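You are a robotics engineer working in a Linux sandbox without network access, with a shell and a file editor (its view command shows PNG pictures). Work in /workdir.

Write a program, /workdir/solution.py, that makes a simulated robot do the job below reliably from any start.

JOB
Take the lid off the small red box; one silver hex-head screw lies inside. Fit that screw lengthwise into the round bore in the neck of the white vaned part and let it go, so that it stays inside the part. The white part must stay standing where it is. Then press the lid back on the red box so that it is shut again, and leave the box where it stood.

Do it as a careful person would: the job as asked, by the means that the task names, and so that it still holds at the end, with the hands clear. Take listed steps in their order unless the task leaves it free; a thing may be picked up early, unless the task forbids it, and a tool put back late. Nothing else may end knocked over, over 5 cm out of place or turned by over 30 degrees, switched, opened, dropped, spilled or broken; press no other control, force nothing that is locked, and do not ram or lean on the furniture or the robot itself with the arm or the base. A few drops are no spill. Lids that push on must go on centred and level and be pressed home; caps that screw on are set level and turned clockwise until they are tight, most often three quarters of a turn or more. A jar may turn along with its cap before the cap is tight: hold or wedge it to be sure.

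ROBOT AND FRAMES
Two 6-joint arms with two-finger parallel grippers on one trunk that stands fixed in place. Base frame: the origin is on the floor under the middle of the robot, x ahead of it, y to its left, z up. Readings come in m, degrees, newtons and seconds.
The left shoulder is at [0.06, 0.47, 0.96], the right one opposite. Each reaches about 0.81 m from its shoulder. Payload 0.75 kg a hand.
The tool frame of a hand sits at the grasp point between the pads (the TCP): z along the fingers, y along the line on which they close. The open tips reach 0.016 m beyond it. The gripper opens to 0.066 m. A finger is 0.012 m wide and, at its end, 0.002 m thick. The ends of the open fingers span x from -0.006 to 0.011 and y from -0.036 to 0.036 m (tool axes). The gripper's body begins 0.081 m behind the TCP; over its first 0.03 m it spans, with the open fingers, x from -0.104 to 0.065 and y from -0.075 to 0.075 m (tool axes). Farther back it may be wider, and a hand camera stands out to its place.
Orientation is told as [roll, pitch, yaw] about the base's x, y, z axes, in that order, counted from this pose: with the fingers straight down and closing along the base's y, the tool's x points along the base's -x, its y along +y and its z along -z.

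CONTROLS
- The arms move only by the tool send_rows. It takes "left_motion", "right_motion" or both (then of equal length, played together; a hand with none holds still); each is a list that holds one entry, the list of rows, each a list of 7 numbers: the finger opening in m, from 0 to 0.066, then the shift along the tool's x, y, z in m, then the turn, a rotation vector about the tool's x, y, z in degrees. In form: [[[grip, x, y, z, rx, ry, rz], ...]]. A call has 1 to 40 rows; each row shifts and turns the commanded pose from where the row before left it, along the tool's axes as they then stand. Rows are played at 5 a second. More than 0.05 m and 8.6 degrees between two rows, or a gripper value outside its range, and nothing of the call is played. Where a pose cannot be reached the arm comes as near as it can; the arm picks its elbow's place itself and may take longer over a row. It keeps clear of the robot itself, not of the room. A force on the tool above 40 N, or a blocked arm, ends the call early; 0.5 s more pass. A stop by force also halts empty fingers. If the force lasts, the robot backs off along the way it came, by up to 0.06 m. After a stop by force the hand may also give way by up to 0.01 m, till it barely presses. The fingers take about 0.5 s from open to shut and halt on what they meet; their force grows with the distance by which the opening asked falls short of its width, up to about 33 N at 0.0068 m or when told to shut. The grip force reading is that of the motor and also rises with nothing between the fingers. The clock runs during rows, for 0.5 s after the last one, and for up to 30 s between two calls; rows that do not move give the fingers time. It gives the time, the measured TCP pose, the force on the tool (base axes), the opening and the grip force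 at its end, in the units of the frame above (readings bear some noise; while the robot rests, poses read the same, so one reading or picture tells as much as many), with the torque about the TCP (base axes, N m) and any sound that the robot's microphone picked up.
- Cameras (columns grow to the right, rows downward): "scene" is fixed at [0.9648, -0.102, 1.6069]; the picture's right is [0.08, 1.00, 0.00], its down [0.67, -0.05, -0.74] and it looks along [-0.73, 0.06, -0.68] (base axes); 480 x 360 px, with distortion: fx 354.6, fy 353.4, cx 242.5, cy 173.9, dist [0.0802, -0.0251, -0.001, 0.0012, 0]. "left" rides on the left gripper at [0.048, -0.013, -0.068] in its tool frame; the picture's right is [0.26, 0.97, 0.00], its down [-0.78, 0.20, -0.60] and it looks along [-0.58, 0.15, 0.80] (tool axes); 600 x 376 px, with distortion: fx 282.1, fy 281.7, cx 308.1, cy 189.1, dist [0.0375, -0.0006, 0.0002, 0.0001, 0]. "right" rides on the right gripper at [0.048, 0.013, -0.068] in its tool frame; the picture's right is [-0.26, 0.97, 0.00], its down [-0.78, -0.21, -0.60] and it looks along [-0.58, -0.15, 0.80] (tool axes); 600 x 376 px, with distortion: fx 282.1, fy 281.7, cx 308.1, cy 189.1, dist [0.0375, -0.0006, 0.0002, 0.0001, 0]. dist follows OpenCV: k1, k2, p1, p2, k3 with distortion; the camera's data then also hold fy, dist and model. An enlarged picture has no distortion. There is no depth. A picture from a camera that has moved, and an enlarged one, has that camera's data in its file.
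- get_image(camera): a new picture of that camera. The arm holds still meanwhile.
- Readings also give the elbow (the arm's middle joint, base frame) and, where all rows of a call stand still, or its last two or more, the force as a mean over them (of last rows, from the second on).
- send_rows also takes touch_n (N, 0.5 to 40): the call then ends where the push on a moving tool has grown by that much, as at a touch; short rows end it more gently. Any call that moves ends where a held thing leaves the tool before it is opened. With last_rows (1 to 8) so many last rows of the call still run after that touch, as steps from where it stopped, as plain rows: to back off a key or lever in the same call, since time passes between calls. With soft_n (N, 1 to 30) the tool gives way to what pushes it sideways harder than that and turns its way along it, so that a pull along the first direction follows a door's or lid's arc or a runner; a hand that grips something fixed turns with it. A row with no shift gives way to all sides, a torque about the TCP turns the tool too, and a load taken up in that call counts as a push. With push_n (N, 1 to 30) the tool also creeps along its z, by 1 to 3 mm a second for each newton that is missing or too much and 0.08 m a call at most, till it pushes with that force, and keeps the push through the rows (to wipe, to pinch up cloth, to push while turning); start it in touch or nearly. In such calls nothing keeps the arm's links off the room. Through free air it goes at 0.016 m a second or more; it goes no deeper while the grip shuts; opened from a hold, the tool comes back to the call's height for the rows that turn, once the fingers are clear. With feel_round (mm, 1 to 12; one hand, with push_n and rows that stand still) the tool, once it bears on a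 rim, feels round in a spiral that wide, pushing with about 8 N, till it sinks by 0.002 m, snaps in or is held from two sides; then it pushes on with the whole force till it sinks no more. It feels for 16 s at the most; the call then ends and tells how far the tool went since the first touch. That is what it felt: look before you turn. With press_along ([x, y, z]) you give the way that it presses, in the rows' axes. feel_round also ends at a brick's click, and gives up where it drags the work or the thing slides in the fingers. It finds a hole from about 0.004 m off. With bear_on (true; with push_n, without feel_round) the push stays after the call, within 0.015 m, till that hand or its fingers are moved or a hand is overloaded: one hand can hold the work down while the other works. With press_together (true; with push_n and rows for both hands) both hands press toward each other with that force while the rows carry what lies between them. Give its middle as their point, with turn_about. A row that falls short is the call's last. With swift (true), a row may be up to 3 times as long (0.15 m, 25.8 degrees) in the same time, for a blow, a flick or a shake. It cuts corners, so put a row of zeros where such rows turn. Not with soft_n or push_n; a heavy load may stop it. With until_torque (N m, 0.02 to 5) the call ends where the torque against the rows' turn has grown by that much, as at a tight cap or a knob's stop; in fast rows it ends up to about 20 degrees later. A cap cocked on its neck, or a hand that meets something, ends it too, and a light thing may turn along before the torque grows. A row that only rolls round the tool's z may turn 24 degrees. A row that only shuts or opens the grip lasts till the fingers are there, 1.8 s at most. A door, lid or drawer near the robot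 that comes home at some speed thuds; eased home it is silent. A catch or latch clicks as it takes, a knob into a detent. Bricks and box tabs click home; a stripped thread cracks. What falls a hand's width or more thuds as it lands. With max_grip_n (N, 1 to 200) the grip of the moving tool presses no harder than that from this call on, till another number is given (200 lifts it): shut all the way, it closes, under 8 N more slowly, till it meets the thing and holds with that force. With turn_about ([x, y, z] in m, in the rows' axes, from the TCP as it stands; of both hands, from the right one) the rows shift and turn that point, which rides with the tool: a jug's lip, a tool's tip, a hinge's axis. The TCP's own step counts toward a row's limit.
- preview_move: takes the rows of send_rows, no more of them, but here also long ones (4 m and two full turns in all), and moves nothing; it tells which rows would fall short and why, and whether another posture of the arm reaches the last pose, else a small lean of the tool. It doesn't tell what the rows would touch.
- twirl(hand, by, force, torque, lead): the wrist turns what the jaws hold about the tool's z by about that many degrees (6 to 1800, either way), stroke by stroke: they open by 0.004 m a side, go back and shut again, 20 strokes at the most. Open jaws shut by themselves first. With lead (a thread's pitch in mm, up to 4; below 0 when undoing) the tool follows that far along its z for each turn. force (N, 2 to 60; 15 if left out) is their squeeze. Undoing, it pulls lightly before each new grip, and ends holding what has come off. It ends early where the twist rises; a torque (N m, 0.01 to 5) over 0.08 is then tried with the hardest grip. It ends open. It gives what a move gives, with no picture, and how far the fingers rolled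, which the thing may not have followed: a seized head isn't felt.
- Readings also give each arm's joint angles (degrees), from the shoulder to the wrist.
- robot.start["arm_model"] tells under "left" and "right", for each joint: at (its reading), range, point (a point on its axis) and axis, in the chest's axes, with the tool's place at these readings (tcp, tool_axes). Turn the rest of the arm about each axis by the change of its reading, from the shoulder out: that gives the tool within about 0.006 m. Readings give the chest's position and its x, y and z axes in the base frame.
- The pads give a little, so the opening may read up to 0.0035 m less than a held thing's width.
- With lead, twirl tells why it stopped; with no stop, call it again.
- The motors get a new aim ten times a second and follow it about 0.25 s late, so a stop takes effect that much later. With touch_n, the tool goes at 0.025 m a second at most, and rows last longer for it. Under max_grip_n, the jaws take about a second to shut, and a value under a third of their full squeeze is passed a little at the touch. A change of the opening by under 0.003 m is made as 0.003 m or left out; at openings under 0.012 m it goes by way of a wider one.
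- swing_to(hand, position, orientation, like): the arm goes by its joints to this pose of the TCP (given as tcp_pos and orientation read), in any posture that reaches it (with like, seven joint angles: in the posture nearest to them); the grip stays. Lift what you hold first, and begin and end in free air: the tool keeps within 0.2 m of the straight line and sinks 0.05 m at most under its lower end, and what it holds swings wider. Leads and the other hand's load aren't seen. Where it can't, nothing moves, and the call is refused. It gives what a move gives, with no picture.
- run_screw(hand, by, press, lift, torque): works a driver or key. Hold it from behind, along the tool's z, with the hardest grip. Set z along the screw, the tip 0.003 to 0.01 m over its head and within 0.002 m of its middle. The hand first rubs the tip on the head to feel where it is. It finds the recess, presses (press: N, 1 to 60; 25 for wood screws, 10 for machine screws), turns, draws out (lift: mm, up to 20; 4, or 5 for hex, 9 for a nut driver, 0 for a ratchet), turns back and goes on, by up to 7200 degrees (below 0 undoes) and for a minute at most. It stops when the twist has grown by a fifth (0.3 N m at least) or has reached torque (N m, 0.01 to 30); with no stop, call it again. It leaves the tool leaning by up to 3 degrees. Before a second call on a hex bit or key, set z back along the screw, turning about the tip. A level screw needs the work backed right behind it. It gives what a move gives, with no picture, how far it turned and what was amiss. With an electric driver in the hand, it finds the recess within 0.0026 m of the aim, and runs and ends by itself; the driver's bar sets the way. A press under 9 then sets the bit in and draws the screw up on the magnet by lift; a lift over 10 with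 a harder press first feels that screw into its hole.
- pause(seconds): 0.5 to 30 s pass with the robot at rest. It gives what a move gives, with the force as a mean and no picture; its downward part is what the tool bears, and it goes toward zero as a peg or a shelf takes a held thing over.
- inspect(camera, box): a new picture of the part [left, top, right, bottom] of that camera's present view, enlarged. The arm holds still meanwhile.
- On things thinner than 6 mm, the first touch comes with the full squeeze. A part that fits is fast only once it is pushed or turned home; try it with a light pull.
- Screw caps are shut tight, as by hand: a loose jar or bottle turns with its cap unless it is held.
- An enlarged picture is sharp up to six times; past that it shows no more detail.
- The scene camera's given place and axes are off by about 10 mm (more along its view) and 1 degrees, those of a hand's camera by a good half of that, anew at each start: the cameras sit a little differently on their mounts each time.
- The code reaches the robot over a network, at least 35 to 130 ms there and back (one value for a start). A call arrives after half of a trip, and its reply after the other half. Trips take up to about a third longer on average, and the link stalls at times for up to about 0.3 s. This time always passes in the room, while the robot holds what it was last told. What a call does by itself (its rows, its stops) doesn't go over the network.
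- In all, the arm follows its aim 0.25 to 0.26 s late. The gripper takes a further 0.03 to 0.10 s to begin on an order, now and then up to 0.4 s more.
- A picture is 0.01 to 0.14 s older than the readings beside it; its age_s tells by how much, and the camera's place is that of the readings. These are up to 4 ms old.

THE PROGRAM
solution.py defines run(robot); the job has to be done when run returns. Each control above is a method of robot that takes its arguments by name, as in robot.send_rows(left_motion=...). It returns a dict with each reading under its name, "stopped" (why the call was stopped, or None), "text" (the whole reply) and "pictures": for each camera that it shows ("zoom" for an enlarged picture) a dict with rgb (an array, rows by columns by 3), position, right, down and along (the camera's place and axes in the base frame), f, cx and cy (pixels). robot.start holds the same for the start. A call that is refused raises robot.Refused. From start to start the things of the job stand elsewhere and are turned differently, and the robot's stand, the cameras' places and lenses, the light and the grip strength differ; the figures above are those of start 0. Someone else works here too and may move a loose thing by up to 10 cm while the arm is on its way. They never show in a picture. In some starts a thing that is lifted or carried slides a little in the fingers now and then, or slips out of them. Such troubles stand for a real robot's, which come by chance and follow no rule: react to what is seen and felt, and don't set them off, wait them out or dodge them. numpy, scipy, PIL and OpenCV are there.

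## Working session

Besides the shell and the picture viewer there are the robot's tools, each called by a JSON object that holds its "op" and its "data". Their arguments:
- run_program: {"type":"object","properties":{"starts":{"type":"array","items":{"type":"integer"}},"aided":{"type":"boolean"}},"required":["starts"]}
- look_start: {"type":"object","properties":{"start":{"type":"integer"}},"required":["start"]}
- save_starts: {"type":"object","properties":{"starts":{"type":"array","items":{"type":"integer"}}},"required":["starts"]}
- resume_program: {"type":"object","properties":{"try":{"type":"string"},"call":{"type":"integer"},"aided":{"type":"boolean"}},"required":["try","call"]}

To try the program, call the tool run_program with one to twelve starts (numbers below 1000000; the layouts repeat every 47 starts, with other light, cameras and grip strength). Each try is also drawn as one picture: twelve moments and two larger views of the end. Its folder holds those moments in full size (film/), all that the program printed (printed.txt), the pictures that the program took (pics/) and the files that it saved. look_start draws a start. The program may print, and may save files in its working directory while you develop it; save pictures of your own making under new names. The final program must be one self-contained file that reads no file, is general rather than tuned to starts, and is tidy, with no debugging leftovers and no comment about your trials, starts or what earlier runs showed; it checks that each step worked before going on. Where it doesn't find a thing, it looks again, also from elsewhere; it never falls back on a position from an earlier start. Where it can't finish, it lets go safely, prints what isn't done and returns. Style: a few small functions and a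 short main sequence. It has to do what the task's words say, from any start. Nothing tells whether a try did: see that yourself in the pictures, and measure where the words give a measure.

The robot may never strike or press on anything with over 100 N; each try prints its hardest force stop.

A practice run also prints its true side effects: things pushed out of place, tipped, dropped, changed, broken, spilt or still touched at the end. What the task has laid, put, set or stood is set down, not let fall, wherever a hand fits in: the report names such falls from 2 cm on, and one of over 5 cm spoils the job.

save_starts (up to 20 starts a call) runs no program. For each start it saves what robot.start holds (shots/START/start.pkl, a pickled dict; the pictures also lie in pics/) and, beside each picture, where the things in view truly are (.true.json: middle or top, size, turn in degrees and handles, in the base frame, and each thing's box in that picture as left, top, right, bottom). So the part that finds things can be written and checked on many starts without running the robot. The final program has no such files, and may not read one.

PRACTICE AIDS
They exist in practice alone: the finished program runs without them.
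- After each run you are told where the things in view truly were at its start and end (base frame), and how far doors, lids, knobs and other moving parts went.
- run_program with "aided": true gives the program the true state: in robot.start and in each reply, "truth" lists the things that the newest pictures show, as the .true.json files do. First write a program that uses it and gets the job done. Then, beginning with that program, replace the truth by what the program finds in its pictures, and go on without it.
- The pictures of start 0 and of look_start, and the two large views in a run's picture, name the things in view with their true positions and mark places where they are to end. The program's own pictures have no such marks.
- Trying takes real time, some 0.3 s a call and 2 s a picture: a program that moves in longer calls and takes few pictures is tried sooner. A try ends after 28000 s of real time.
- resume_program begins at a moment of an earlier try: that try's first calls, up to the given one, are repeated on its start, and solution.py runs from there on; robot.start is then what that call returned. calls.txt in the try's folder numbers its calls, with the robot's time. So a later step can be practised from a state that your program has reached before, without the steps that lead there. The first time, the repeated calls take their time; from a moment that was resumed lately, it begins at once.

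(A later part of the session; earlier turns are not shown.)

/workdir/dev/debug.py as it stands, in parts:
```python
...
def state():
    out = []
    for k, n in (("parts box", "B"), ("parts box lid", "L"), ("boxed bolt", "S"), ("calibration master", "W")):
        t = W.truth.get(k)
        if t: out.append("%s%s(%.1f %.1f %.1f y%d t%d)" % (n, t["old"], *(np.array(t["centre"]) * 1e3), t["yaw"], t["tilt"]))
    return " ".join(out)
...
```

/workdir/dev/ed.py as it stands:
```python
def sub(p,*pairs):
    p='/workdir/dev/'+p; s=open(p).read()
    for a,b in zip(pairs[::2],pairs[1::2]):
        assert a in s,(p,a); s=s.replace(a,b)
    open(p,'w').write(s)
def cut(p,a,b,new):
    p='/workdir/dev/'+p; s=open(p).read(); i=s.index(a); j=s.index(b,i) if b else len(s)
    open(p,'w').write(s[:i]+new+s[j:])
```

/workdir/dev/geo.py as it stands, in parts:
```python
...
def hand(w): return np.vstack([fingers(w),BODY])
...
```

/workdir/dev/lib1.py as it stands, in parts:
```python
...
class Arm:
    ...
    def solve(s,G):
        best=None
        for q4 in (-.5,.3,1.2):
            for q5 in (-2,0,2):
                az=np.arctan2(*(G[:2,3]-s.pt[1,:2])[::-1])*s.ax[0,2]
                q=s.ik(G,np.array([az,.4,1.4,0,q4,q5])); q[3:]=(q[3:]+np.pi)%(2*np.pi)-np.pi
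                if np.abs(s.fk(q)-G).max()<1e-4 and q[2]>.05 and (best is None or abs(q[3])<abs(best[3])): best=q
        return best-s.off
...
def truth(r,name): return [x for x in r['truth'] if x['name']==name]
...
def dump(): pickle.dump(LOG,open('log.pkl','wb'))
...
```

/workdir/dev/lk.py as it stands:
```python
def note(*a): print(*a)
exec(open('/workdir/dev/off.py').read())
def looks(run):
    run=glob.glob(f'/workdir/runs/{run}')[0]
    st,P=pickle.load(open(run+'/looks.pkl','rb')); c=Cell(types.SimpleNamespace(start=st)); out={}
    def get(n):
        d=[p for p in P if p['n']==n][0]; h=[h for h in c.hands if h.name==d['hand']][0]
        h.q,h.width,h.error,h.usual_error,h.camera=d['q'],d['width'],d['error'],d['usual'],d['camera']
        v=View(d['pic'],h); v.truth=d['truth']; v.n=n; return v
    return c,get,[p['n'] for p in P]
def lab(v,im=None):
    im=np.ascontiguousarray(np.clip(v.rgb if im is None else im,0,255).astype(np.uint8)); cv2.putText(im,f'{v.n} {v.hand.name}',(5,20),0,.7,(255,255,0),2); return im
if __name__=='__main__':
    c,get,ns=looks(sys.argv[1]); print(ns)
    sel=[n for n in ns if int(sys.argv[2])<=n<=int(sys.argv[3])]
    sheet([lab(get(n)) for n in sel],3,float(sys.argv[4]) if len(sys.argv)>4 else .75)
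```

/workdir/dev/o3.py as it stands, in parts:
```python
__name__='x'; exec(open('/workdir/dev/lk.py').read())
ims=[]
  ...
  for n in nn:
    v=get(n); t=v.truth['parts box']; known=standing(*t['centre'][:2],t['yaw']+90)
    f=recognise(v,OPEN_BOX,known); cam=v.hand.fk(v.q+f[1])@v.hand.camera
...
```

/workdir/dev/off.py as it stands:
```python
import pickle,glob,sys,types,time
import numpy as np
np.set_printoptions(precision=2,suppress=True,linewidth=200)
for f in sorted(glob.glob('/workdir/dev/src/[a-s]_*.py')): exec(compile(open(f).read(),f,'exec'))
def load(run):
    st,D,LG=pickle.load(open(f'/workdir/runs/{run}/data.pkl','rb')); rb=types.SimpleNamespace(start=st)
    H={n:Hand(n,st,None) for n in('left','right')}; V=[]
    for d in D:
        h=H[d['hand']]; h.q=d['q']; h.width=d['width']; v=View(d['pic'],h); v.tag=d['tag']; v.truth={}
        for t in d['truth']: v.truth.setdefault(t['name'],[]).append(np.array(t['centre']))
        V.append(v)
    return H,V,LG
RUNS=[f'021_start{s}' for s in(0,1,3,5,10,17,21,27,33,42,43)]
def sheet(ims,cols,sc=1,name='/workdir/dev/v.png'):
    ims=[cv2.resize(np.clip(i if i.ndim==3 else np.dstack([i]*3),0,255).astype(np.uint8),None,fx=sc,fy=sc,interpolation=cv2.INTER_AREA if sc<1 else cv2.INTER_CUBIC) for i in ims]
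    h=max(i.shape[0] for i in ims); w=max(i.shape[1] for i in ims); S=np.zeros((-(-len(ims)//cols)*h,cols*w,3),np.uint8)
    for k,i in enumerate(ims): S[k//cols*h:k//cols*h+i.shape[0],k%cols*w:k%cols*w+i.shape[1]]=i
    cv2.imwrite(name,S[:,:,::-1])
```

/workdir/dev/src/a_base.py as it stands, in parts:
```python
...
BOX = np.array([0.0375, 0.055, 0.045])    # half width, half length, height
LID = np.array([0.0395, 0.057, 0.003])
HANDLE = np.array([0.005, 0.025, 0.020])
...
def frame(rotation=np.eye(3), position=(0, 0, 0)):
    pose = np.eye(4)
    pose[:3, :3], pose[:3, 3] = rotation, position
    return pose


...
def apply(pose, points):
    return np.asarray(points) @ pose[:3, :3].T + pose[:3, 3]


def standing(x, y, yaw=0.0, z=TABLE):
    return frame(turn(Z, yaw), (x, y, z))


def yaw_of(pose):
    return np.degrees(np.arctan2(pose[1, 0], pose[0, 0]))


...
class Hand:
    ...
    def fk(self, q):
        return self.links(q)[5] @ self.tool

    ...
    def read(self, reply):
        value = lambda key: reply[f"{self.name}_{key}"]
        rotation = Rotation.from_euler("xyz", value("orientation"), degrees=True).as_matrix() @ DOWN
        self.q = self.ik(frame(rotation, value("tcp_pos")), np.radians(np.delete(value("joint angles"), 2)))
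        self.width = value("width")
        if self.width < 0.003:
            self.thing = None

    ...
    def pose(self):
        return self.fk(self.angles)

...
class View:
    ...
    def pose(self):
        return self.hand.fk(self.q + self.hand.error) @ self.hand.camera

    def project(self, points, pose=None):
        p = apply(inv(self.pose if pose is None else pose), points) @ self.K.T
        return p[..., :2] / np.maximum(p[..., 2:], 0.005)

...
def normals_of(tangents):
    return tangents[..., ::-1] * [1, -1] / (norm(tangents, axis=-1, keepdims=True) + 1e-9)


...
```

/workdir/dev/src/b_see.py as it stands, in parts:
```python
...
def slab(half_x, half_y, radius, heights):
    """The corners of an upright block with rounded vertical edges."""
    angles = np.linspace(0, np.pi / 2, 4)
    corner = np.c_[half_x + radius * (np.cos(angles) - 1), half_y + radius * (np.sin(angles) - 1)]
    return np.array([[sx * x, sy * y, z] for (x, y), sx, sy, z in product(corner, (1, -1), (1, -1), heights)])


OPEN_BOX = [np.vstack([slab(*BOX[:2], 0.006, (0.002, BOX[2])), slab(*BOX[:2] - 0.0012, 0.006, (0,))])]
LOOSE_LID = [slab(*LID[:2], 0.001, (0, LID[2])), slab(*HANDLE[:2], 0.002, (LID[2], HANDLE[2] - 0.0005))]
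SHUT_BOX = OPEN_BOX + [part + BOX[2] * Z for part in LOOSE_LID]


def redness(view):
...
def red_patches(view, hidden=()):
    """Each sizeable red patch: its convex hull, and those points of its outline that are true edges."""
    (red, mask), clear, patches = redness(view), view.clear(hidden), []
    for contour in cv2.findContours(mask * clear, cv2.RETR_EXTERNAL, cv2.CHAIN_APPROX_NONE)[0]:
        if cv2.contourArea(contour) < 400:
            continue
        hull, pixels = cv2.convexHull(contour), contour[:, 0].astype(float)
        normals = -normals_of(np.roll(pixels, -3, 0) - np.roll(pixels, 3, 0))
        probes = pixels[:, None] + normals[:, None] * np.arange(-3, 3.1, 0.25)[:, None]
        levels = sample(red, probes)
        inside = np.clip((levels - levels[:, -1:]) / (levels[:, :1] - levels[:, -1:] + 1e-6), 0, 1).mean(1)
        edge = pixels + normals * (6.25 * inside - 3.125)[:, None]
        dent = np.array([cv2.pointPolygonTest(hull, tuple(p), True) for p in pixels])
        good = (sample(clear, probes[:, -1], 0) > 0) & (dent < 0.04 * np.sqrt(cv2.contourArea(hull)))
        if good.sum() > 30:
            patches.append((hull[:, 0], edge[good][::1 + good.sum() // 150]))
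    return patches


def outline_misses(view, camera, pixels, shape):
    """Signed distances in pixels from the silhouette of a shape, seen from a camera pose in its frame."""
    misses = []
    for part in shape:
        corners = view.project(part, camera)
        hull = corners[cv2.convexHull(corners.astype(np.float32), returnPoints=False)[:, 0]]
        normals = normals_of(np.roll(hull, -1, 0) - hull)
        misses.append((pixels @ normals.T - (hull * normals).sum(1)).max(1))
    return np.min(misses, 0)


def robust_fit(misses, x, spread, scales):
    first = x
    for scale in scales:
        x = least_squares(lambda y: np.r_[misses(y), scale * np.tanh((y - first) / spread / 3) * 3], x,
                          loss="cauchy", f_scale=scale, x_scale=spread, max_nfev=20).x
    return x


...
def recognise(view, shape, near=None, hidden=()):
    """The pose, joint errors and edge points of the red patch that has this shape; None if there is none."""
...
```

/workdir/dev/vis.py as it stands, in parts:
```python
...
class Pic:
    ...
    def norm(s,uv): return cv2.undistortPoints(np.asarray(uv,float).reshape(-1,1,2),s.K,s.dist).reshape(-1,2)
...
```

View /workdir/dev/v.png

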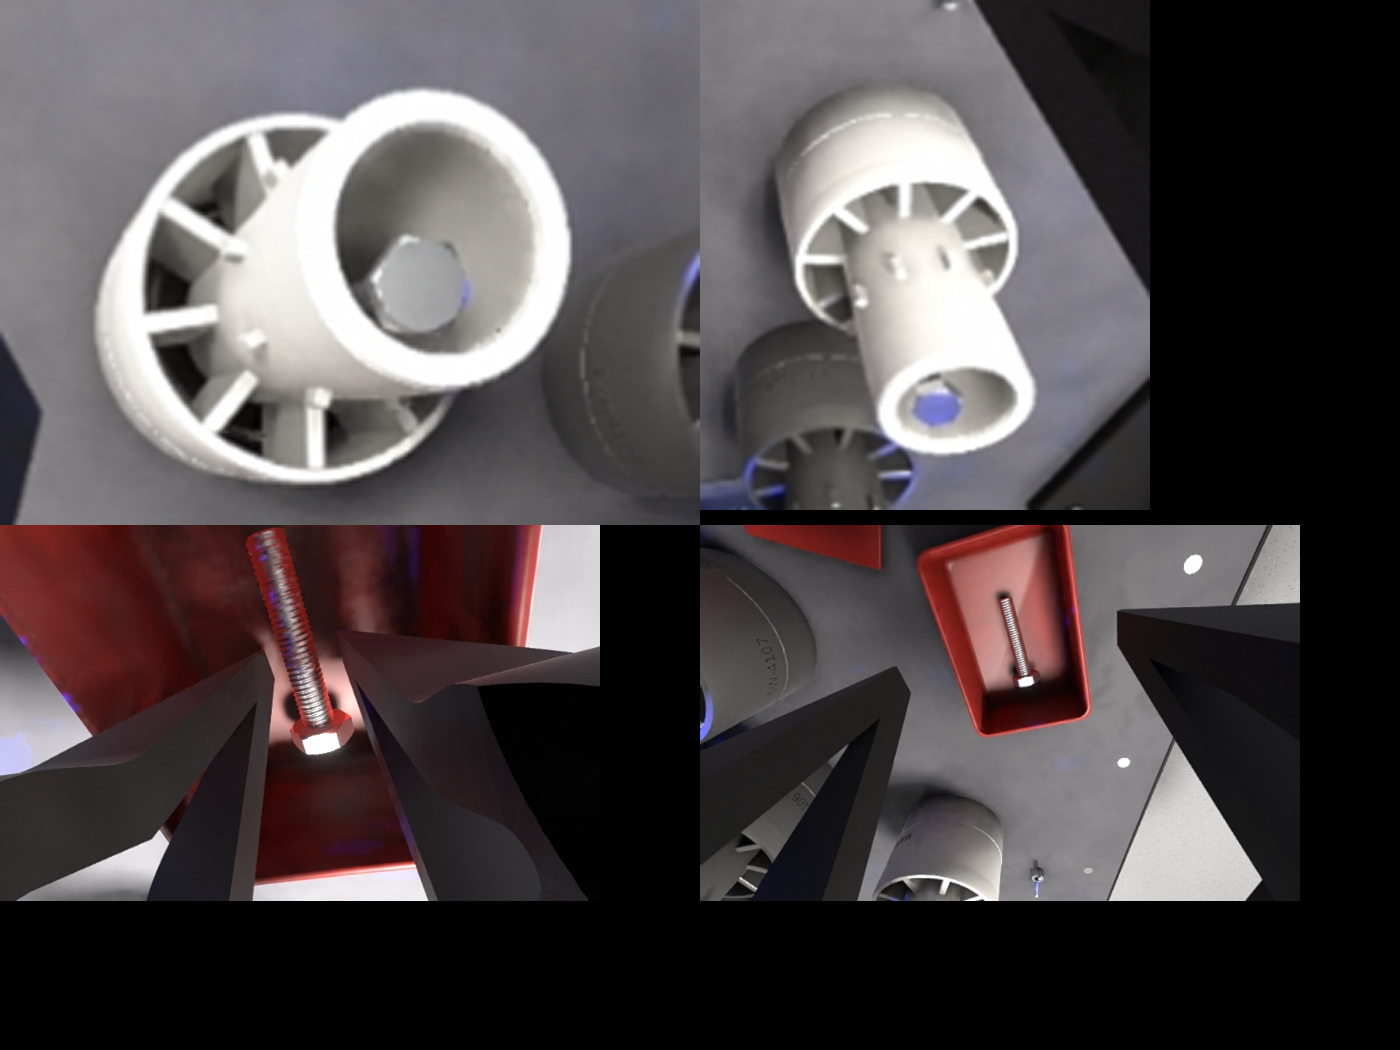

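```bash
cd /workdir; cp -r dev/src dev/src_bak2; cat > /tmp/e.py <<'E'
exec(open('/workdir/dev/ed.py').read())
sub('src/b_see.py','''SHUT_BOX = OPEN_BOX + [part + BOX[2] * Z for part in LOOSE_LID]
''','''SHUT_BOX = OPEN_BOX + [part + BOX[2] * Z for part in LOOSE_LID]
LABEL = np.array(list(product([-BOX[0]], (-0.035, 0.035), (-0.02, 0.024))))    # the white notch in the box's front
''')
cut('src/b_see.py','def outline_misses','def robust_fit','''def outline_misses(view, camera, pixels, shape):
    """Signed distances in pixels from the red silhouette of a shape, seen from a camera pose in its frame."""
    def misses(part):
        corners = view.project(part, camera)
        hull = corners[cv2.convexHull(corners.astype(np.float32), returnPoints=False)[:, 0]]
        normals = normals_of(np.roll(hull, -1, 0) - hull)
        return (pixels @ normals.T - (hull * normals).sum(1)).max(1)

    whole = np.min([misses(part) for part in shape], 0)
    return np.maximum(whole, -misses(LABEL)) if shape[0] is OPEN_BOX[0] and camera[0, 3] < -BOX[0] else whole


''')
E
cat dev/ed.py; python3 /tmp/e.py; sed -n '/def outline_misses/,/def fit_red/p' dev/src/b_see.py
cat > dev/o4.py <<'E'
__name__='x'; exec(open('/workdir/dev/lk.py').read())
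import re
for run in sys.argv[1:]:
  c,get,ns=looks(run); print(run)
  for l in open(f'/workdir/runs/{run}/printed.txt'):
    m=re.match(r'\s*(\d+)\s+located box',l)
    if not m or int(m[1]) not in ns: continue
    n=int(m[1]); v=get(n); t=v.truth['parts box']; known=standing(*t['centre'][:2],t['yaw']+90); L=v.truth['parts box lid']
    shut=norm(np.subtract(L['centre'],t['centre'])[:2])<.01; shape=SHUT_BOX if shut else OPEN_BOX
    hid=[] if shut else [apply(standing(*L['centre'][:2],L['yaw']+90),np.vstack(LOOSE_LID))]
    f=recognise(v,shape,known,hid)
    if f is None: print(n,None); continue
    cam=v.hand.fk(v.q+f[1])@v.hand.camera; ms=np.abs(outline_misses(v,inv(f[0])@cam,f[2],shape))
    print(n,v.hand.name,'shut' if shut else 'open',(f[0]-known)[:2,3]*1e3,round(yaw_of(inv(known)@f[0]),1),np.degrees(f[1]-v.hand.usual_error).round(1),np.percentile(ms,[50,70,90]),' was',l.split("array(")[1].strip())
E
python3 dev/o4.py 095_start2 095_start4 095_start5 095_start0
```

```text
def sub(p,*pairs):
    p='/workdir/dev/'+p; s=open(p).read()
    for a,b in zip(pairs[::2],pairs[1::2]):
        assert a in s,(p,a); s=s.replace(a,b)
    open(p,'w').write(s)
def cut(p,a,b,new):
    p='/workdir/dev/'+p; s=open(p).read(); i=s.index(a); j=s.index(b,i) if b else len(s)
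    open(p,'w').write(s[:i]+new+s[j:])
def outline_misses(view, camera, pixels, shape):
    """Signed distances in pixels from the red silhouette of a shape, seen from a camera pose in its frame."""
    def misses(part):
        corners = view.project(part, camera)
        hull = corners[cv2.convexHull(corners.astype(np.float32), returnPoints=False)[:, 0]]
        normals = normals_of(np.roll(hull, -1, 0) - hull)
        return (pixels @ normals.T - (hull * normals).sum(1)).max(1)

    whole = np.min([misses(part) for part in shape], 0)
    return np.maximum(whole, -misses(LABEL)) if shape[0] is OPEN_BOX[0] and camera[0, 3] < -BOX[0] else whole


def robust_fit(misses, x, spread, scales):
    first = x
    for scale in scales:
        x = least_squares(lambda y: np.r_[misses(y), scale * np.tanh((y - first) / spread / 3) * 3], x,
                          loss="cauchy", f_scale=scale, x_scale=spread, max_nfev=20).x
    return x


def fit_red(sightings, shape, pose):
095_start2
50 left shut [ 5.72 -4.9 ] 0.5 [-0.1  0.1 -0.   0.7 -0.4  0. ] [0.41 0.52 0.82]  was [ 5.1, -3.3]))
59 right shut [ 5.53 -0.38] -2.6 [-0.   0.7  0.3  2.1 -0.4  0.3] [0.58 0.93 1.86]  was [-9.4, -0.8]))
88 left open [ 5.83 -1.86] -0.1 [ 0.   0.1 -0.  -0.1 -0.3  0. ] [0.13 0.18 0.34]  was [ 5.8, -1.9]))
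126 left open [12.24 -6.92] 0.3 [ 0.   0.1 -0.1  0.1 -1.3 -0. ] [0.42 0.61 1.03]  was [ 6.7, -5.1]))
162 left open [10.74 -7.21] 0.5 [-0.   0.1 -0.1  0.3 -1.3  0. ] [0.33 0.51 1.04]  was [-33.3,  -5.3]))
171 left open [18.37 -8.12] 1.2 [-0.   0.1  0.  -0.7 -2.5  0. ] [0.26 0.52 1.43]  was [18.5, -8.3]))
178 left open [ 8.86 -3.17] 0.3 [-0.2  0.1 -0.1  0.2 -0.6 -0. ] [0.27 0.36 0.53]  was [-9.3, -4.3]))
213 left open [15.62 -8.44] 1.4 [-0.1  0.1 -0.1 -0.2 -2.1 -0. ] [0.29 0.52 1.29]  was [15.4, -8.5]))
251 left open [ 8.95 -4.66] 0.4 [-0.2  0.1 -0.1  0.3 -0.7 -0. ] [0.29 0.4  0.64]  was [-15.5,  -5. ]))
095_start4
46 right shut [-0.48  5.92] 0.3 [-0.  -0.2 -0.1  0.9 -0.  -0. ] [0.36 0.54 0.78]  was [-2.3,  4.6]))
58 left shut [0.35 2.12] -0.2 [-0.1  0.4 -0.  -0.2  0.2 -0.5] [0.34 0.65 9.28]  was [1.6, 3. ]))
91 right shut [-2.27  6.31] 0.5 [ 0.1 -0.2 -0.   0.9  0.1  0. ] [0.42 0.59 0.82]  was [-3. ,  5.4]))
103 left shut [1.67 3.38] -0.2 [-0.1  0.   0.1 -0.2  0.6 -0.2] [0.29 0.56 9.89]  was [2.2, 3.5]))
136 right shut [0.78 5.57] -0.0 [-0.  -0.1 -0.1  0.5 -0.2  0. ] [0.35 0.45 0.67]  was [-2.3,  4.5]))
148 left shut [1.25 2.15] -0.4 [-0.1  0.1 -0.1 -0.3  0.4 -0.5] [ 0.28  0.64 11.81]  was [1.9, 3. ]))
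181 right shut [0.58 5.46] 0.1 [ 0.  -0.1 -0.1  0.6 -0.1 -0. ] [0.35 0.51 0.9 ]  was [-2.2,  4.4]))
193 left shut [0.88 2.28] -0.2 [-0.1  0.2 -0.  -0.2  0.3 -0.3] [0.32 0.57 8.89]  was [-0.3,  2.1]))
223 left open [3.   3.21] 0.7 [-0.1  0.1 -0.1 -0.4 -0.3 -0.2] [0.11 0.17 0.34]  was [2.4, 3.1]))
254 right open [7.04 4.84] -0.0 [-0.1 -0.1 -0.3 -0.3 -0.7 -0. ] [0.32 0.46 0.68]  was [-27.7,   5.2]))
259 right open [9.32 4.14] -0.5 [-0.1 -0.1 -0.3 -0.7 -0.8  0. ] [0.3  0.5  1.75]  was [9.2, 4.4]))
264 right open [8.48 4.51] 0.0 [-0.1 -0.1 -0.3 -0.5 -0.8 -0. ] [0.23 0.4  0.61]  was [-26.4,   4.7]))
269 right open [9.8  4.71] -0.5 [-0.1 -0.  -0.3 -0.7 -1.  -0. ] [0.29 0.49 1.87]  was [9.7, 4.9]))
274 right open [8.15 4.72] 0.0 [-0.1 -0.1 -0.3 -0.5 -0.8 -0. ] [0.29 0.39 0.65]  was [-25.4,   4.4]))
279 right open [8.18 5.49] -0.4 [ 0.  -0.1 -0.3 -0.5 -0.8 -0. ] [0.26 0.44 1.81]  was [8. , 5.8]))
301 right shut [1.98 1.34] 0.2 [-0.2 -0.2 -0.   0.2  0.2  0. ] [0.24 0.31 0.69]  was [-14.7,   6.4]))
095_start5
55 left shut [7.24 6.78] 1.8 [-0.  -0.1 -0.   1.   0.1 -0. ] [0.44 0.62 0.92]  was [6.8, 8.3]))
65 right shut [ 4.88 10.  ] 1.3 [-0.1  0.   0.2  0.1 -0.1  0.3] [0.3  0.46 1.03]  was [5.1, 9.3]))
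94 left open [4.38 9.59] 1.9 [-0.  -0.2  0.1  0.5  0.8 -0.1] [0.08 0.16 0.51]  was [4.5, 9.7]))
130 left open [19.25  6.06] 2.1 [ 0.  -0.1 -0.2 -0.5 -1.5 -0. ] [0.36 0.51 1.  ]  was [-26.9,   4.7]))
137 left open [12.52 13.34] 1.6 [ 0.  -0.4 -0.1 -0.4  0.4 -0. ] [0.24 0.41 1.54]  was [11.9, 14.1]))
144 left open [19.56  7.75] 1.8 [ 0.  -0.1 -0.2 -0.9 -1.3 -0. ] [0.42 0.52 0.9 ]  was [-24.5,   5.5]))
151 left open [13.48 13.22] 1.8 [-0.  -0.4 -0.1 -0.5  0.3 -0. ] [0.28 0.48 1.57]  was [12.6, 14.4]))
158 left open [21.39  8.58] 1.8 [ 0.  -0.1 -0.2 -1.2 -1.6 -0. ] [0.32 0.46 0.84]  was [-23.9,   6.5]))
166 left open [10.06 16.08] 1.6 [-0.1 -0.5 -0.  -0.3  1.2 -0. ] [0.24 0.43 1.48]  was [ 9.4, 16.8]))
095_start0
46 left shut [-2.32  1.13] -0.2 [-0.2  0.3  0.2  0.4  0.  -0. ] [0.19 0.23 0.36]  was [-16. ,  -2.3]))
56 right shut [-1.77  3.9 ] -0.7 [-0.   0.5 -0.   0.3 -0.6 -0.2] [0.26 0.43 1.19]  was [-2.8,  4.5]))
90 left open [-4.21  5.4 ] -0.9 [-0.   0.1  0.3 -0.1  0.6  0. ] [0.17 0.24 0.4 ]  was [-9.3,  4.4]))
125 left open [-3.35  0.21] -1.0 [ 0.  -0.   0.1  0.7  0.2 -0.1] [0.11 0.19 0.46]  was [-2.2, -3.9]))
145 left open [-1.27  0.61] -0.5 [-0.   0.2  0.   0.2 -0.   0. ] [0.21 0.32 0.59]  was [-1.7,  0.6]))
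```

```bash
cd /workdir; cat > dev/o5.py <<'E'
__name__='x'; exec(open('/workdir/dev/lk.py').read())
D=[]
for run in sorted(glob.glob('/workdir/runs/09[25]_start*')):
  run=run.split('/')[-1]
  try: c,get,ns=looks(run)
  except Exception as e: print(run,e); continue
  for n in ns:
    v=get(n)
    if 'parts box' not in v.truth or v.width<.06: continue
    t=v.truth['parts box']; L=v.truth['parts box lid']
    if t['old'] or abs(t['tilt'])>0: continue
    known=standing(*t['centre'][:2],t['yaw']+90)
    d=norm(v.pose[:3,3]-known[:3,3])
    if d>.3: continue
    shut=norm(np.subtract(L['centre'],t['centre']))<.036; shape=SHUT_BOX if shut else OPEN_BOX
    hid=[] if shut else [apply(standing(*L['centre'][:2],L['yaw']+90),np.vstack(LOOSE_LID))]
    f=recognise(v,shape,known,hid)
    if f is None or len(f[2])<90: continue
    cam=inv(f[0])@v.hand.fk(v.q+f[1])@v.hand.camera
    prior=inv(f[0])@v.hand.fk(v.q+v.hand.usual_error)@v.hand.camera
    D.append(dict(run=run,n=n,shut=shut,K=v.K,cam=cam,prior=prior,px=f[2],cal=np.any(v.hand.usual_error!=0)))
  print(run,len(D),flush=True)
pickle.dump(D,open('/workdir/dev/boxviews.pkl','wb'))
E
time python3 dev/o5.py
```

```text
092_start0 1
092_start1 7
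092_start2 9
092_start3 9
092_start5 10
092_start6 12
095_start0 21
095_start2 34
095_start3 52
095_start4 70
095_start5 80
095_start6 90
real	0m16.936s
user	0m17.248s
sys	0m0.394s
```

```bash
cd /workdir; cat > dev/o6.py <<'E'
def note(*a): pass
exec(open('/workdir/dev/off.py').read())
from scipy.sparse import lil_matrix
D=[d for d in pickle.load(open('/workdir/dev/boxviews.pkl','rb')) if d['cal']]
print(len(D),sum(d['shut'] for d in D))
names='hx hy rad rimr botr botin lab lx ly lz0 lt lrad hdx hdy hdz bias'.split()
p0=np.array([37.5,55,6,.5,2,1.2,24,39.5,57,45,3,1,5,25,19.5,0.])
def shapes(p):
    hx,hy,rad,rimr,botr,botin,lab,lx,ly,lz0,lt,lrad,hdx,hdy,hdz,_=p/1e3
    box=np.vstack([slab(hx-rimr,hy-rimr,rad-rimr,(.045,)),slab(hx,hy,rad,(botr,.045-rimr)),slab(hx-botin,hy-botin,rad,(0,))])
    lid=[slab(lx,ly,lrad,(lz0,lz0+lt)),slab(hdx,hdy,.002,(lz0,lz0+hdz))]
    return [box],[box]+lid,np.array(list(product([-hx],(-.035,.035),(-.02,lab))))
def hm(d,cam,part):
    p=apply(inv(cam),part)@d['K'].T; corners=p[:,:2]/np.maximum(p[:,2:],.005)
    hull=corners[cv2.convexHull(corners.astype(np.float32),returnPoints=False)[:,0]]; nn=normals_of(np.roll(hull,-1,0)-hull)
    return (d['px']@nn.T-(hull*nn).sum(1)).max(1)
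def camof(d,x): return frame(cv2.Rodrigues(x[3:])[0],x[:3])@d['cam']
def res(d,x,S,b):
    cam=camof(d,x); w=np.min([hm(d,cam,q) for q in S[d['shut']]],0)
    w=(np.maximum(w,-hm(d,cam,S[2])) if cam[0,3]<-BOX[0] else w)-b
    tilt=(cam[:3,:3]@d['prior'][:3,:3].T@Z)[:2]
    return np.r_[w,tilt/.01*.5]
def allres(y):
    p=y[:16]; S=shapes(p)
    return np.concatenate([res(d,y[16+6*i:22+6*i]*1e-3,S,p[-1]) for i,d in enumerate(D)]+[(p-p0)*.3])
m=[len(d['px'])+2 for d in D]; sp=lil_matrix((sum(m)+16,16+6*len(D))); sp[:,:16]=1; o=0
for i,k in enumerate(m): sp[o:o+k,16+6*i:22+6*i]=1; o+=k
y=np.r_[p0,np.zeros(6*len(D))]
print('before',np.percentile(np.abs(allres(y)),[50,70,90]))
r=least_squares(allres,y,jac_sparsity=sp,loss='cauchy',f_scale=.4,x_scale='jac',diff_step=None,max_nfev=40); y=r.x
print('after',np.percentile(np.abs(allres(y)),[50,70,90])); print(dict(zip(names,y[:16].round(2))))
S=shapes(y[:16]); T=[]
for i,d in enumerate(D):
    a=res(d,np.zeros(6),S,0)[-2:]*.02; e=res(d,y[16+6*i:22+6*i]*1e-3,S,y[15]); T.append(np.degrees([*a,*(e[-2:]*.02)]))
print('tilt vs calibration rms before/after',np.sqrt((np.array(T)**2).mean(0)),np.mean(T,0))
pickle.dump(y,open('/workdir/dev/boxfit.pkl','wb'))
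E
time python3 dev/o6.py
```

```text
83 25Traceback (most recent call last):
  File "/workdir/dev/o6.py", line 29, in <module>
    print('before',np.percentile(np.abs(allres(y)),[50,70,90]))
                                        ~~~~~~^^^
  File "/workdir/dev/o6.py", line 25, in allres
    return np.concatenate([res(d,y[16+6*i:22+6*i]*1e-3,S,p[-1]) for i,d in enumerate(D)]+[(p-p0)*.3])
                           ~~~^^^^^^^^^^^^^^^^^^^^^^^^^^^^^^^^^
  File "/workdir/dev/o6.py", line 19, in res
    cam=camof(d,x); w=np.min([hm(d,cam,q) for q in S[d['shut']]],0)
                                                   ~^^^^^^^^^^^
TypeError: tuple indices must be integers or slices, not numpy.bool

real	0m0.522s
user	0m0.672s
sys	0m0.052s
```

```bash
cd /workdir; sed -i "s/S\[d\['shut'\]\]/S[int(d['shut'])]/" dev/o6.py; cat >> dev/o6.py <<'E'
E
python3 - <<'E'
s=open('/workdir/dev/o6.py').read()
a=s.index("r=least_squares(allres"); b=s.index("print('after'")
s=s[:a]+'''def jac(y):
    r0=allres(y); J=np.zeros((len(r0),len(y)))
    for k in range(16):
        z=y.copy(); z[k]+=.02; J[:,k]=(allres(z)-r0)/.02
    off=np.r_[0,np.cumsum(m)]
    for k in range(6):
        z=y.copy(); z[16+k::6]+=.02; dr=(allres(z)-r0)/.02
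        for i in range(len(D)): J[off[i]:off[i+1],16+6*i+k]=dr[off[i]:off[i+1]]
    return r0,J
for it in range(25):
    r0,J=jac(y); w=1/(1+(r0/.4)**2); w[-16:]=1
    H=J.T@(J*w[:,None]); y=y-np.linalg.solve(H+1e-3*np.eye(len(y)),J.T@(w*r0))
'''+s[b:]
open('/workdir/dev/o6.py','w').write(s)
E
time python3 dev/o6.py | sed 's/np.float64//g'
```

```text
83 25
before [0.34 0.5  0.92]
after [0.11 0.19 0.43]
{'hx': (37.45), 'hy': (54.9), 'rad': (7.93), 'rimr': (3.86), 'botr': (7.74), 'botin': (1.12), 'lab': (28.13), 'lx': (39.22), 'ly': (56.69), 'lz0': (43.66), 'lt': (3.2), 'lrad': (1.67), 'hdx': (4.16), 'hdy': (25.73), 'hdz': (19.16), 'bias': (-0.46)}
tilt vs calibration rms before/after [1.03 0.64 0.68 0.36] [0.18 0.06 0.4  0.01]
real	0m9.980s
user	0m13.502s
sys	0m0.339s
```

```bash
cd /workdir; python3 - <<'E'
s=open('/workdir/dev/o6.py').read()
a=s.index("names="); b=s.index("def hm(")
s=s[:a]+'''names='hx hy rad rimr botr botin lab lx ly zb lt lrad rimd hdy hdz bias'.split()
p0=np.array([37.5,55,8,1.5,4,1.2,28,39.5,57,1,3,1,1.5,25,19.5,0.])
def shapes(p):
    hx,hy,rad,rimr,botr,botin,lab,lx,ly,zb,lt,lrad,rimd,hdy,hdz,_=p/1e3
    box=np.vstack([slab(hx-rimr,hy-rimr,rad-rimr,(.045,)),slab(hx,hy,rad,(botr,.045-rimd)),slab(hx-botin,hy-botin,rad,(zb,))])
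    lid=[slab(lx,ly,lrad,(.045,.045+lt)),slab(.005,hdy,.002,(.045,.045+hdz))]
    return [box],[box]+lid,np.array(list(product([-hx],(-.035,.035),(-.02,lab))))
'''+s[b:]
s+='''
import collections
for i,d in enumerate(D):
    e=res(d,y[16+6*i:22+6*i]*1e-3,S,y[15]); print(d['run'],d['n'],int(d['shut']),np.array(T[i]).round(1),np.percentile(np.abs(e[:-2]),[50,90]),round(np.median(e[:-2]),2)) if i%3==0 else 0
'''
open('/workdir/dev/o6.py','w').write(s)
E
time python3 dev/o6.py | sed 's/np.float64//g'
```

```text
83 25
before [0.9  1.2  1.71]
after [0.11 0.19 0.43]
{'hx': (37.57), 'hy': (55.06), 'rad': (7.99), 'rimr': (2.22), 'botr': (9.16), 'botin': (1.11), 'lab': (29.63), 'lx': (39.31), 'ly': (56.83), 'zb': (1.46), 'lt': (3.49), 'lrad': (1.64), 'rimd': (2.26), 'hdy': (24.99), 'hdz': (19.41), 'bias': (-0.55)}
tilt vs calibration rms before/after [1.03 0.64 0.67 0.35] [0.18 0.06 0.39 0.02]
092_start0 46 1 [ 0.3  0.1  0.9 -0.2] [0.09 0.23] 0.04
092_start1 87 0 [-0.   0.4  0.   0.7] [0.06 0.15] -0.01
092_start1 127 0 [-0.1 -0.1  0.1  0.5] [0.13 0.54] 0.02
092_start6 60 1 [1.1 0.2 1.3 0.3] [0.26 0.86] -0.05
095_start0 83 0 [ 0.8  0.2  0.7 -0.5] [0.1  0.26] 0.01
095_start0 112 0 [ 0.8 -1.5  1.3  0.1] [0.07 0.25] 0.0
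095_start0 145 0 [ 0.3 -0.   0.4  0.2] [0.1  0.42] 0.01
095_start2 81 0 [ 0.5  2.   0.4 -0. ] [0.1  0.33] -0.02
095_start2 126 0 [-0.9  1.   0.2 -0.3] [0.1  0.29] 0.01
095_start2 178 0 [-0.3  0.5  0.2 -0.2] [0.09 0.24] -0.0
095_start2 251 0 [-0.3  0.7  0.1 -0.2] [0.08 0.21] 0.0
095_start3 78 1 [ 1.3 -0.3  1.6 -0.4] [ 0.24 14.72] 0.13
095_start3 141 0 [0.7 0.1 0.6 0.2] [0.08 0.21] 0.01
095_start3 165 0 [ 0.9 -0.2  1.  -0. ] [0.07 0.19] 0.01
095_start3 193 0 [4.3 1.2 2.3 0.7] [0.17 0.58] -0.05
095_start3 239 0 [ 0.8 -0.   0.6  0.2] [0.1  0.26] 0.01
095_start4 58 1 [-0.1 -0.6  0.1 -0.8] [ 0.3  10.72] 0.17
095_start4 136 1 [ 0.1 -0.7  0.3 -0. ] [0.09 0.26] -0.01
095_start4 193 1 [-0.2 -0.5 -0.  -0.6] [0.3  9.55] 0.17
095_start4 254 0 [-1.  -0.5  0.4  0.1] [0.12 0.29] -0.01
095_start4 269 0 [-1.3 -0.6 -0.   0.3] [0.2 0.5] -0.02
095_start4 301 1 [ 0.1 -0.1  0.7  0.5] [0.13 0.34] -0.02
095_start5 89 0 [0.1 0.8 0.3 0.1] [0.1  0.31] -0.0
095_start5 137 0 [-0.3 -0.2 -0.4 -0. ] [0.15 0.56] -0.01
095_start5 158 0 [-2.1  0.4 -0.  -0.2] [0.1  0.32] 0.0
095_start6 85 0 [0.9 0.4 0.8 0.1] [0.08 0.23] -0.01
095_start6 113 0 [0.8 0.8 0.3 0.2] [0.13 0.3 ] 0.02
095_start6 199 0 [ 0.4  0.   0.4 -0.1] [0.07 0.2 ] 0.02
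real	0m10.040s
user	0m13.641s
sys	0m0.318s
```

```bash
cd /workdir; cat > /tmp/e.py <<'E'
exec(open('/workdir/dev/ed.py').read())
cut('src/b_see.py','OPEN_BOX = [','SHUT_BOX =','''OPEN_BOX = [np.vstack([slab(*BOX[:2] - inset, 0.008 - inset, [z]) for inset, z in
                       ((0.0011, 0.0015), (0, 0.009), (0, BOX[2] - 0.0022), (0.0022, BOX[2]))])]
LOOSE_LID = [slab(*LID[:2], 0.0016, (0, LID[2])), slab(*HANDLE[:2], 0.002, (LID[2], HANDLE[2] - 0.0005))]
''')
sub('src/b_see.py','(-0.02, 0.024)','(-0.02, 0.0295)','6.25 * inside - 3.125','6.25 * inside - 2.58')
sub('src/a_base.py','LID = np.array([0.0395, 0.057, 0.003])','LID = np.array([0.0393, 0.0568, 0.0035])')
E
python3 /tmp/e.py; python3 dev/o4.py 095_start2 095_start4 095_start5 095_start0 | cut -c1-100
```

```text
095_start2
50 left shut [ 6.41 -0.48] 0.0 [-0.   0.2  0.1 -0.3 -0.2  0. ] [0.08 0.12 0.23]  was [ 5.1, -3.3]))
59 right shut [ 3.58 -3.38] -2.1 [-0.1  0.8  0.1  1.8 -0.6  0.1] [0.55 0.82 1.53]  was [-9.4, -0.8])
88 left open [ 5.45 -2.45] -0.0 [-0.   0.5  0.   0.1 -0.6  0. ] [0.15 0.21 0.32]  was [ 5.8, -1.9]))
126 left open [ 4.85 -0.8 ] -0.2 [ 0.   0.4  0.2 -0.  -0.1  0. ] [0.11 0.16 0.27]  was [ 6.7, -5.1])
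162 left open [ 4.99 -0.7 ] -0.1 [ 0.   0.4  0.1 -0.1 -0.2  0. ] [0.09 0.14 0.27]  was [-33.3,  -5.3
171 left open [ 6.76 -3.46] 0.2 [-0.   0.4  0.  -0.  -0.8  0. ] [0.14 0.25 0.59]  was [18.5, -8.3]))
178 left open [5.2  0.36] 0.1 [-0.2  0.4  0.2  0.  -0.1 -0. ] [0.08 0.16 0.22]  was [-9.3, -4.3]))
213 left open [ 6.8  -3.02] 0.4 [-0.1  0.5  0.   0.  -0.6  0. ] [0.12 0.2  0.49]  was [15.4, -8.5]))
251 left open [ 5.56 -0.27] 0.1 [-0.2  0.4  0.1 -0.  -0.2 -0. ] [0.09 0.14 0.21]  was [-15.5,  -5. ]
095_start4
46 right shut [-0.59  2.18] 0.6 [-0.  -0.1  0.1  0.2  0.2  0. ] [0.1  0.16 0.27]  was [-2.3,  4.6]))
58 left shut [-1.23  6.88] 0.1 [-0.1  0.3  0.1 -0.2  0.4 -0.2] [ 0.36  0.65 10.31]  was [1.6, 3. ]))
91 right shut [-1.52  3.13] 0.8 [ 0.1 -0.1  0.   0.1  0.2  0. ] [0.1  0.16 0.27]  was [-3. ,  5.4]))
103 left shut [0.25 8.08] 0.1 [-0.1 -0.1  0.1 -0.1  0.8 -0. ] [ 0.29  0.53 10.47]  was [2.2, 3.5]))
136 right shut [-1.15  2.29] 0.4 [-0.  -0.1  0.   0.2  0.2  0. ] [0.1  0.16 0.25]  was [-2.3,  4.5])
148 left shut [0.22 6.88] -0.0 [-0.1 -0.   0.  -0.2  0.7 -0.2] [ 0.3   0.65 12.31]  was [1.9, 3. ]))
181 right shut [-0.81  2.  ] 0.5 [ 0.  -0.1  0.1  0.2  0.2  0. ] [0.1  0.16 0.24]  was [-2.2,  4.4])
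193 left shut [-0.23  7.35] 0.2 [-0.1 -0.   0.1 -0.1  0.6 -0. ] [0.34 0.63 9.54]  was [-0.3,  2.1]))
223 left open [2.1  5.43] 0.9 [-0.2  0.3 -0.  -0.2 -0.3 -0.1] [0.15 0.25 0.51]  was [2.4, 3.1]))
254 right open [-1.11  1.34] 0.1 [-0.1  0.1  0.1  0.2  0.2  0. ] [0.12 0.18 0.29]  was [-27.7,   5.2
259 right open [0.28 0.12] 0.2 [-0.1  0.1  0.1 -0.1  0.2  0. ] [0.17 0.27 0.43]  was [9.2, 4.4]))
264 right open [-0.98  0.34] 0.2 [-0.1  0.1  0.2  0.1  0.3  0. ] [0.09 0.14 0.31]  was [-26.4,   4.7
269 right open [0.93 0.59] 0.2 [-0.1  0.1  0.1 -0.2  0.   0. ] [0.2  0.28 0.43]  was [9.7, 4.9]))
274 right open [-0.22  0.8 ] 0.2 [-0.1  0.   0.1  0.   0.2  0. ] [0.09 0.15 0.23]  was [-25.4,   4.4
279 right open [-0.75  1.03] 0.3 [ 0.   0.1  0.1  0.   0.2 -0. ] [0.18 0.25 0.4 ]  was [8. , 5.8]))
301 right shut [-2.01 -2.24] 0.6 [-0.1 -0.2  0.2  0.2  0.9 -0. ] [0.13 0.21 0.35]  was [-14.7,   6.4
095_start5
55 left shut [ 8.63 10.78] 1.3 [ 0.   0.   0.1 -0.   0.2 -0. ] [0.12 0.21 0.33]  was [6.8, 8.3]))
65 right shut [3.44 6.79] 1.3 [-0.1  0.2  0.1  0.2 -0.2  0. ] [0.22 0.38 0.85]  was [5.1, 9.3]))
94 left open [3.65 8.98] 1.9 [-0.   0.1  0.2  0.7  0.4 -0.1] [0.13 0.2  0.31]  was [4.5, 9.7]))
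130 left open [ 9.32 10.42] 1.9 [ 0.   0.2  0.1 -0.  -0.2 -0. ] [0.1  0.18 0.29]  was [-26.9,   4.7]
137 left open [10.43  9.51] 1.7 [ 0.   0.3  0.  -0.2 -0.5 -0. ] [0.15 0.27 0.54]  was [11.9, 14.1]))
144 left open [ 8.71 10.83] 1.8 [ 0.   0.2  0.1 -0.1 -0.  -0. ] [0.11 0.17 0.28]  was [-24.5,   5.5]
151 left open [ 9.91 10.92] 1.8 [-0.   0.2  0.1 -0.3 -0.2 -0. ] [0.2  0.28 0.52]  was [12.6, 14.4]))
158 left open [ 9.31 11.52] 1.8 [-0.   0.2  0.1 -0.2 -0.1 -0. ] [0.11 0.17 0.3 ]  was [-23.9,   6.5]
166 left open [10.22 10.76] 1.9 [-0.1  0.2  0.1 -0.2 -0.2 -0. ] [0.2  0.31 0.53]  was [ 9.4, 16.8]))
095_start0
46 left shut [-5.34  2.92] -0.4 [-0.2  0.3  0.3  0.5  0.4 -0. ] [0.13 0.18 0.31]  was [-16. ,  -2.3]
56 right shut [-3.98  0.7 ] -0.5 [-0.   0.7 -0.1  0.3 -0.7 -0.4] [0.22 0.42 1.08]  was [-2.8,  4.5])
90 left open [-2.78  1.35] -0.9 [-0.   0.5  0.2  0.1 -0.2  0. ] [0.1  0.19 0.3 ]  was [-9.3,  4.4]))
125 left open [-5.52  0.7 ] -0.8 [ 0.   0.4  0.1  0.9 -0.1  0. ] [0.1  0.13 0.2 ]  was [-2.2, -3.9])
145 left open [-3.63  0.19] -0.3 [-0.   0.6  0.1  0.5 -0.4  0.2] [0.1  0.2  0.39]  was [-1.7,  0.6])
```

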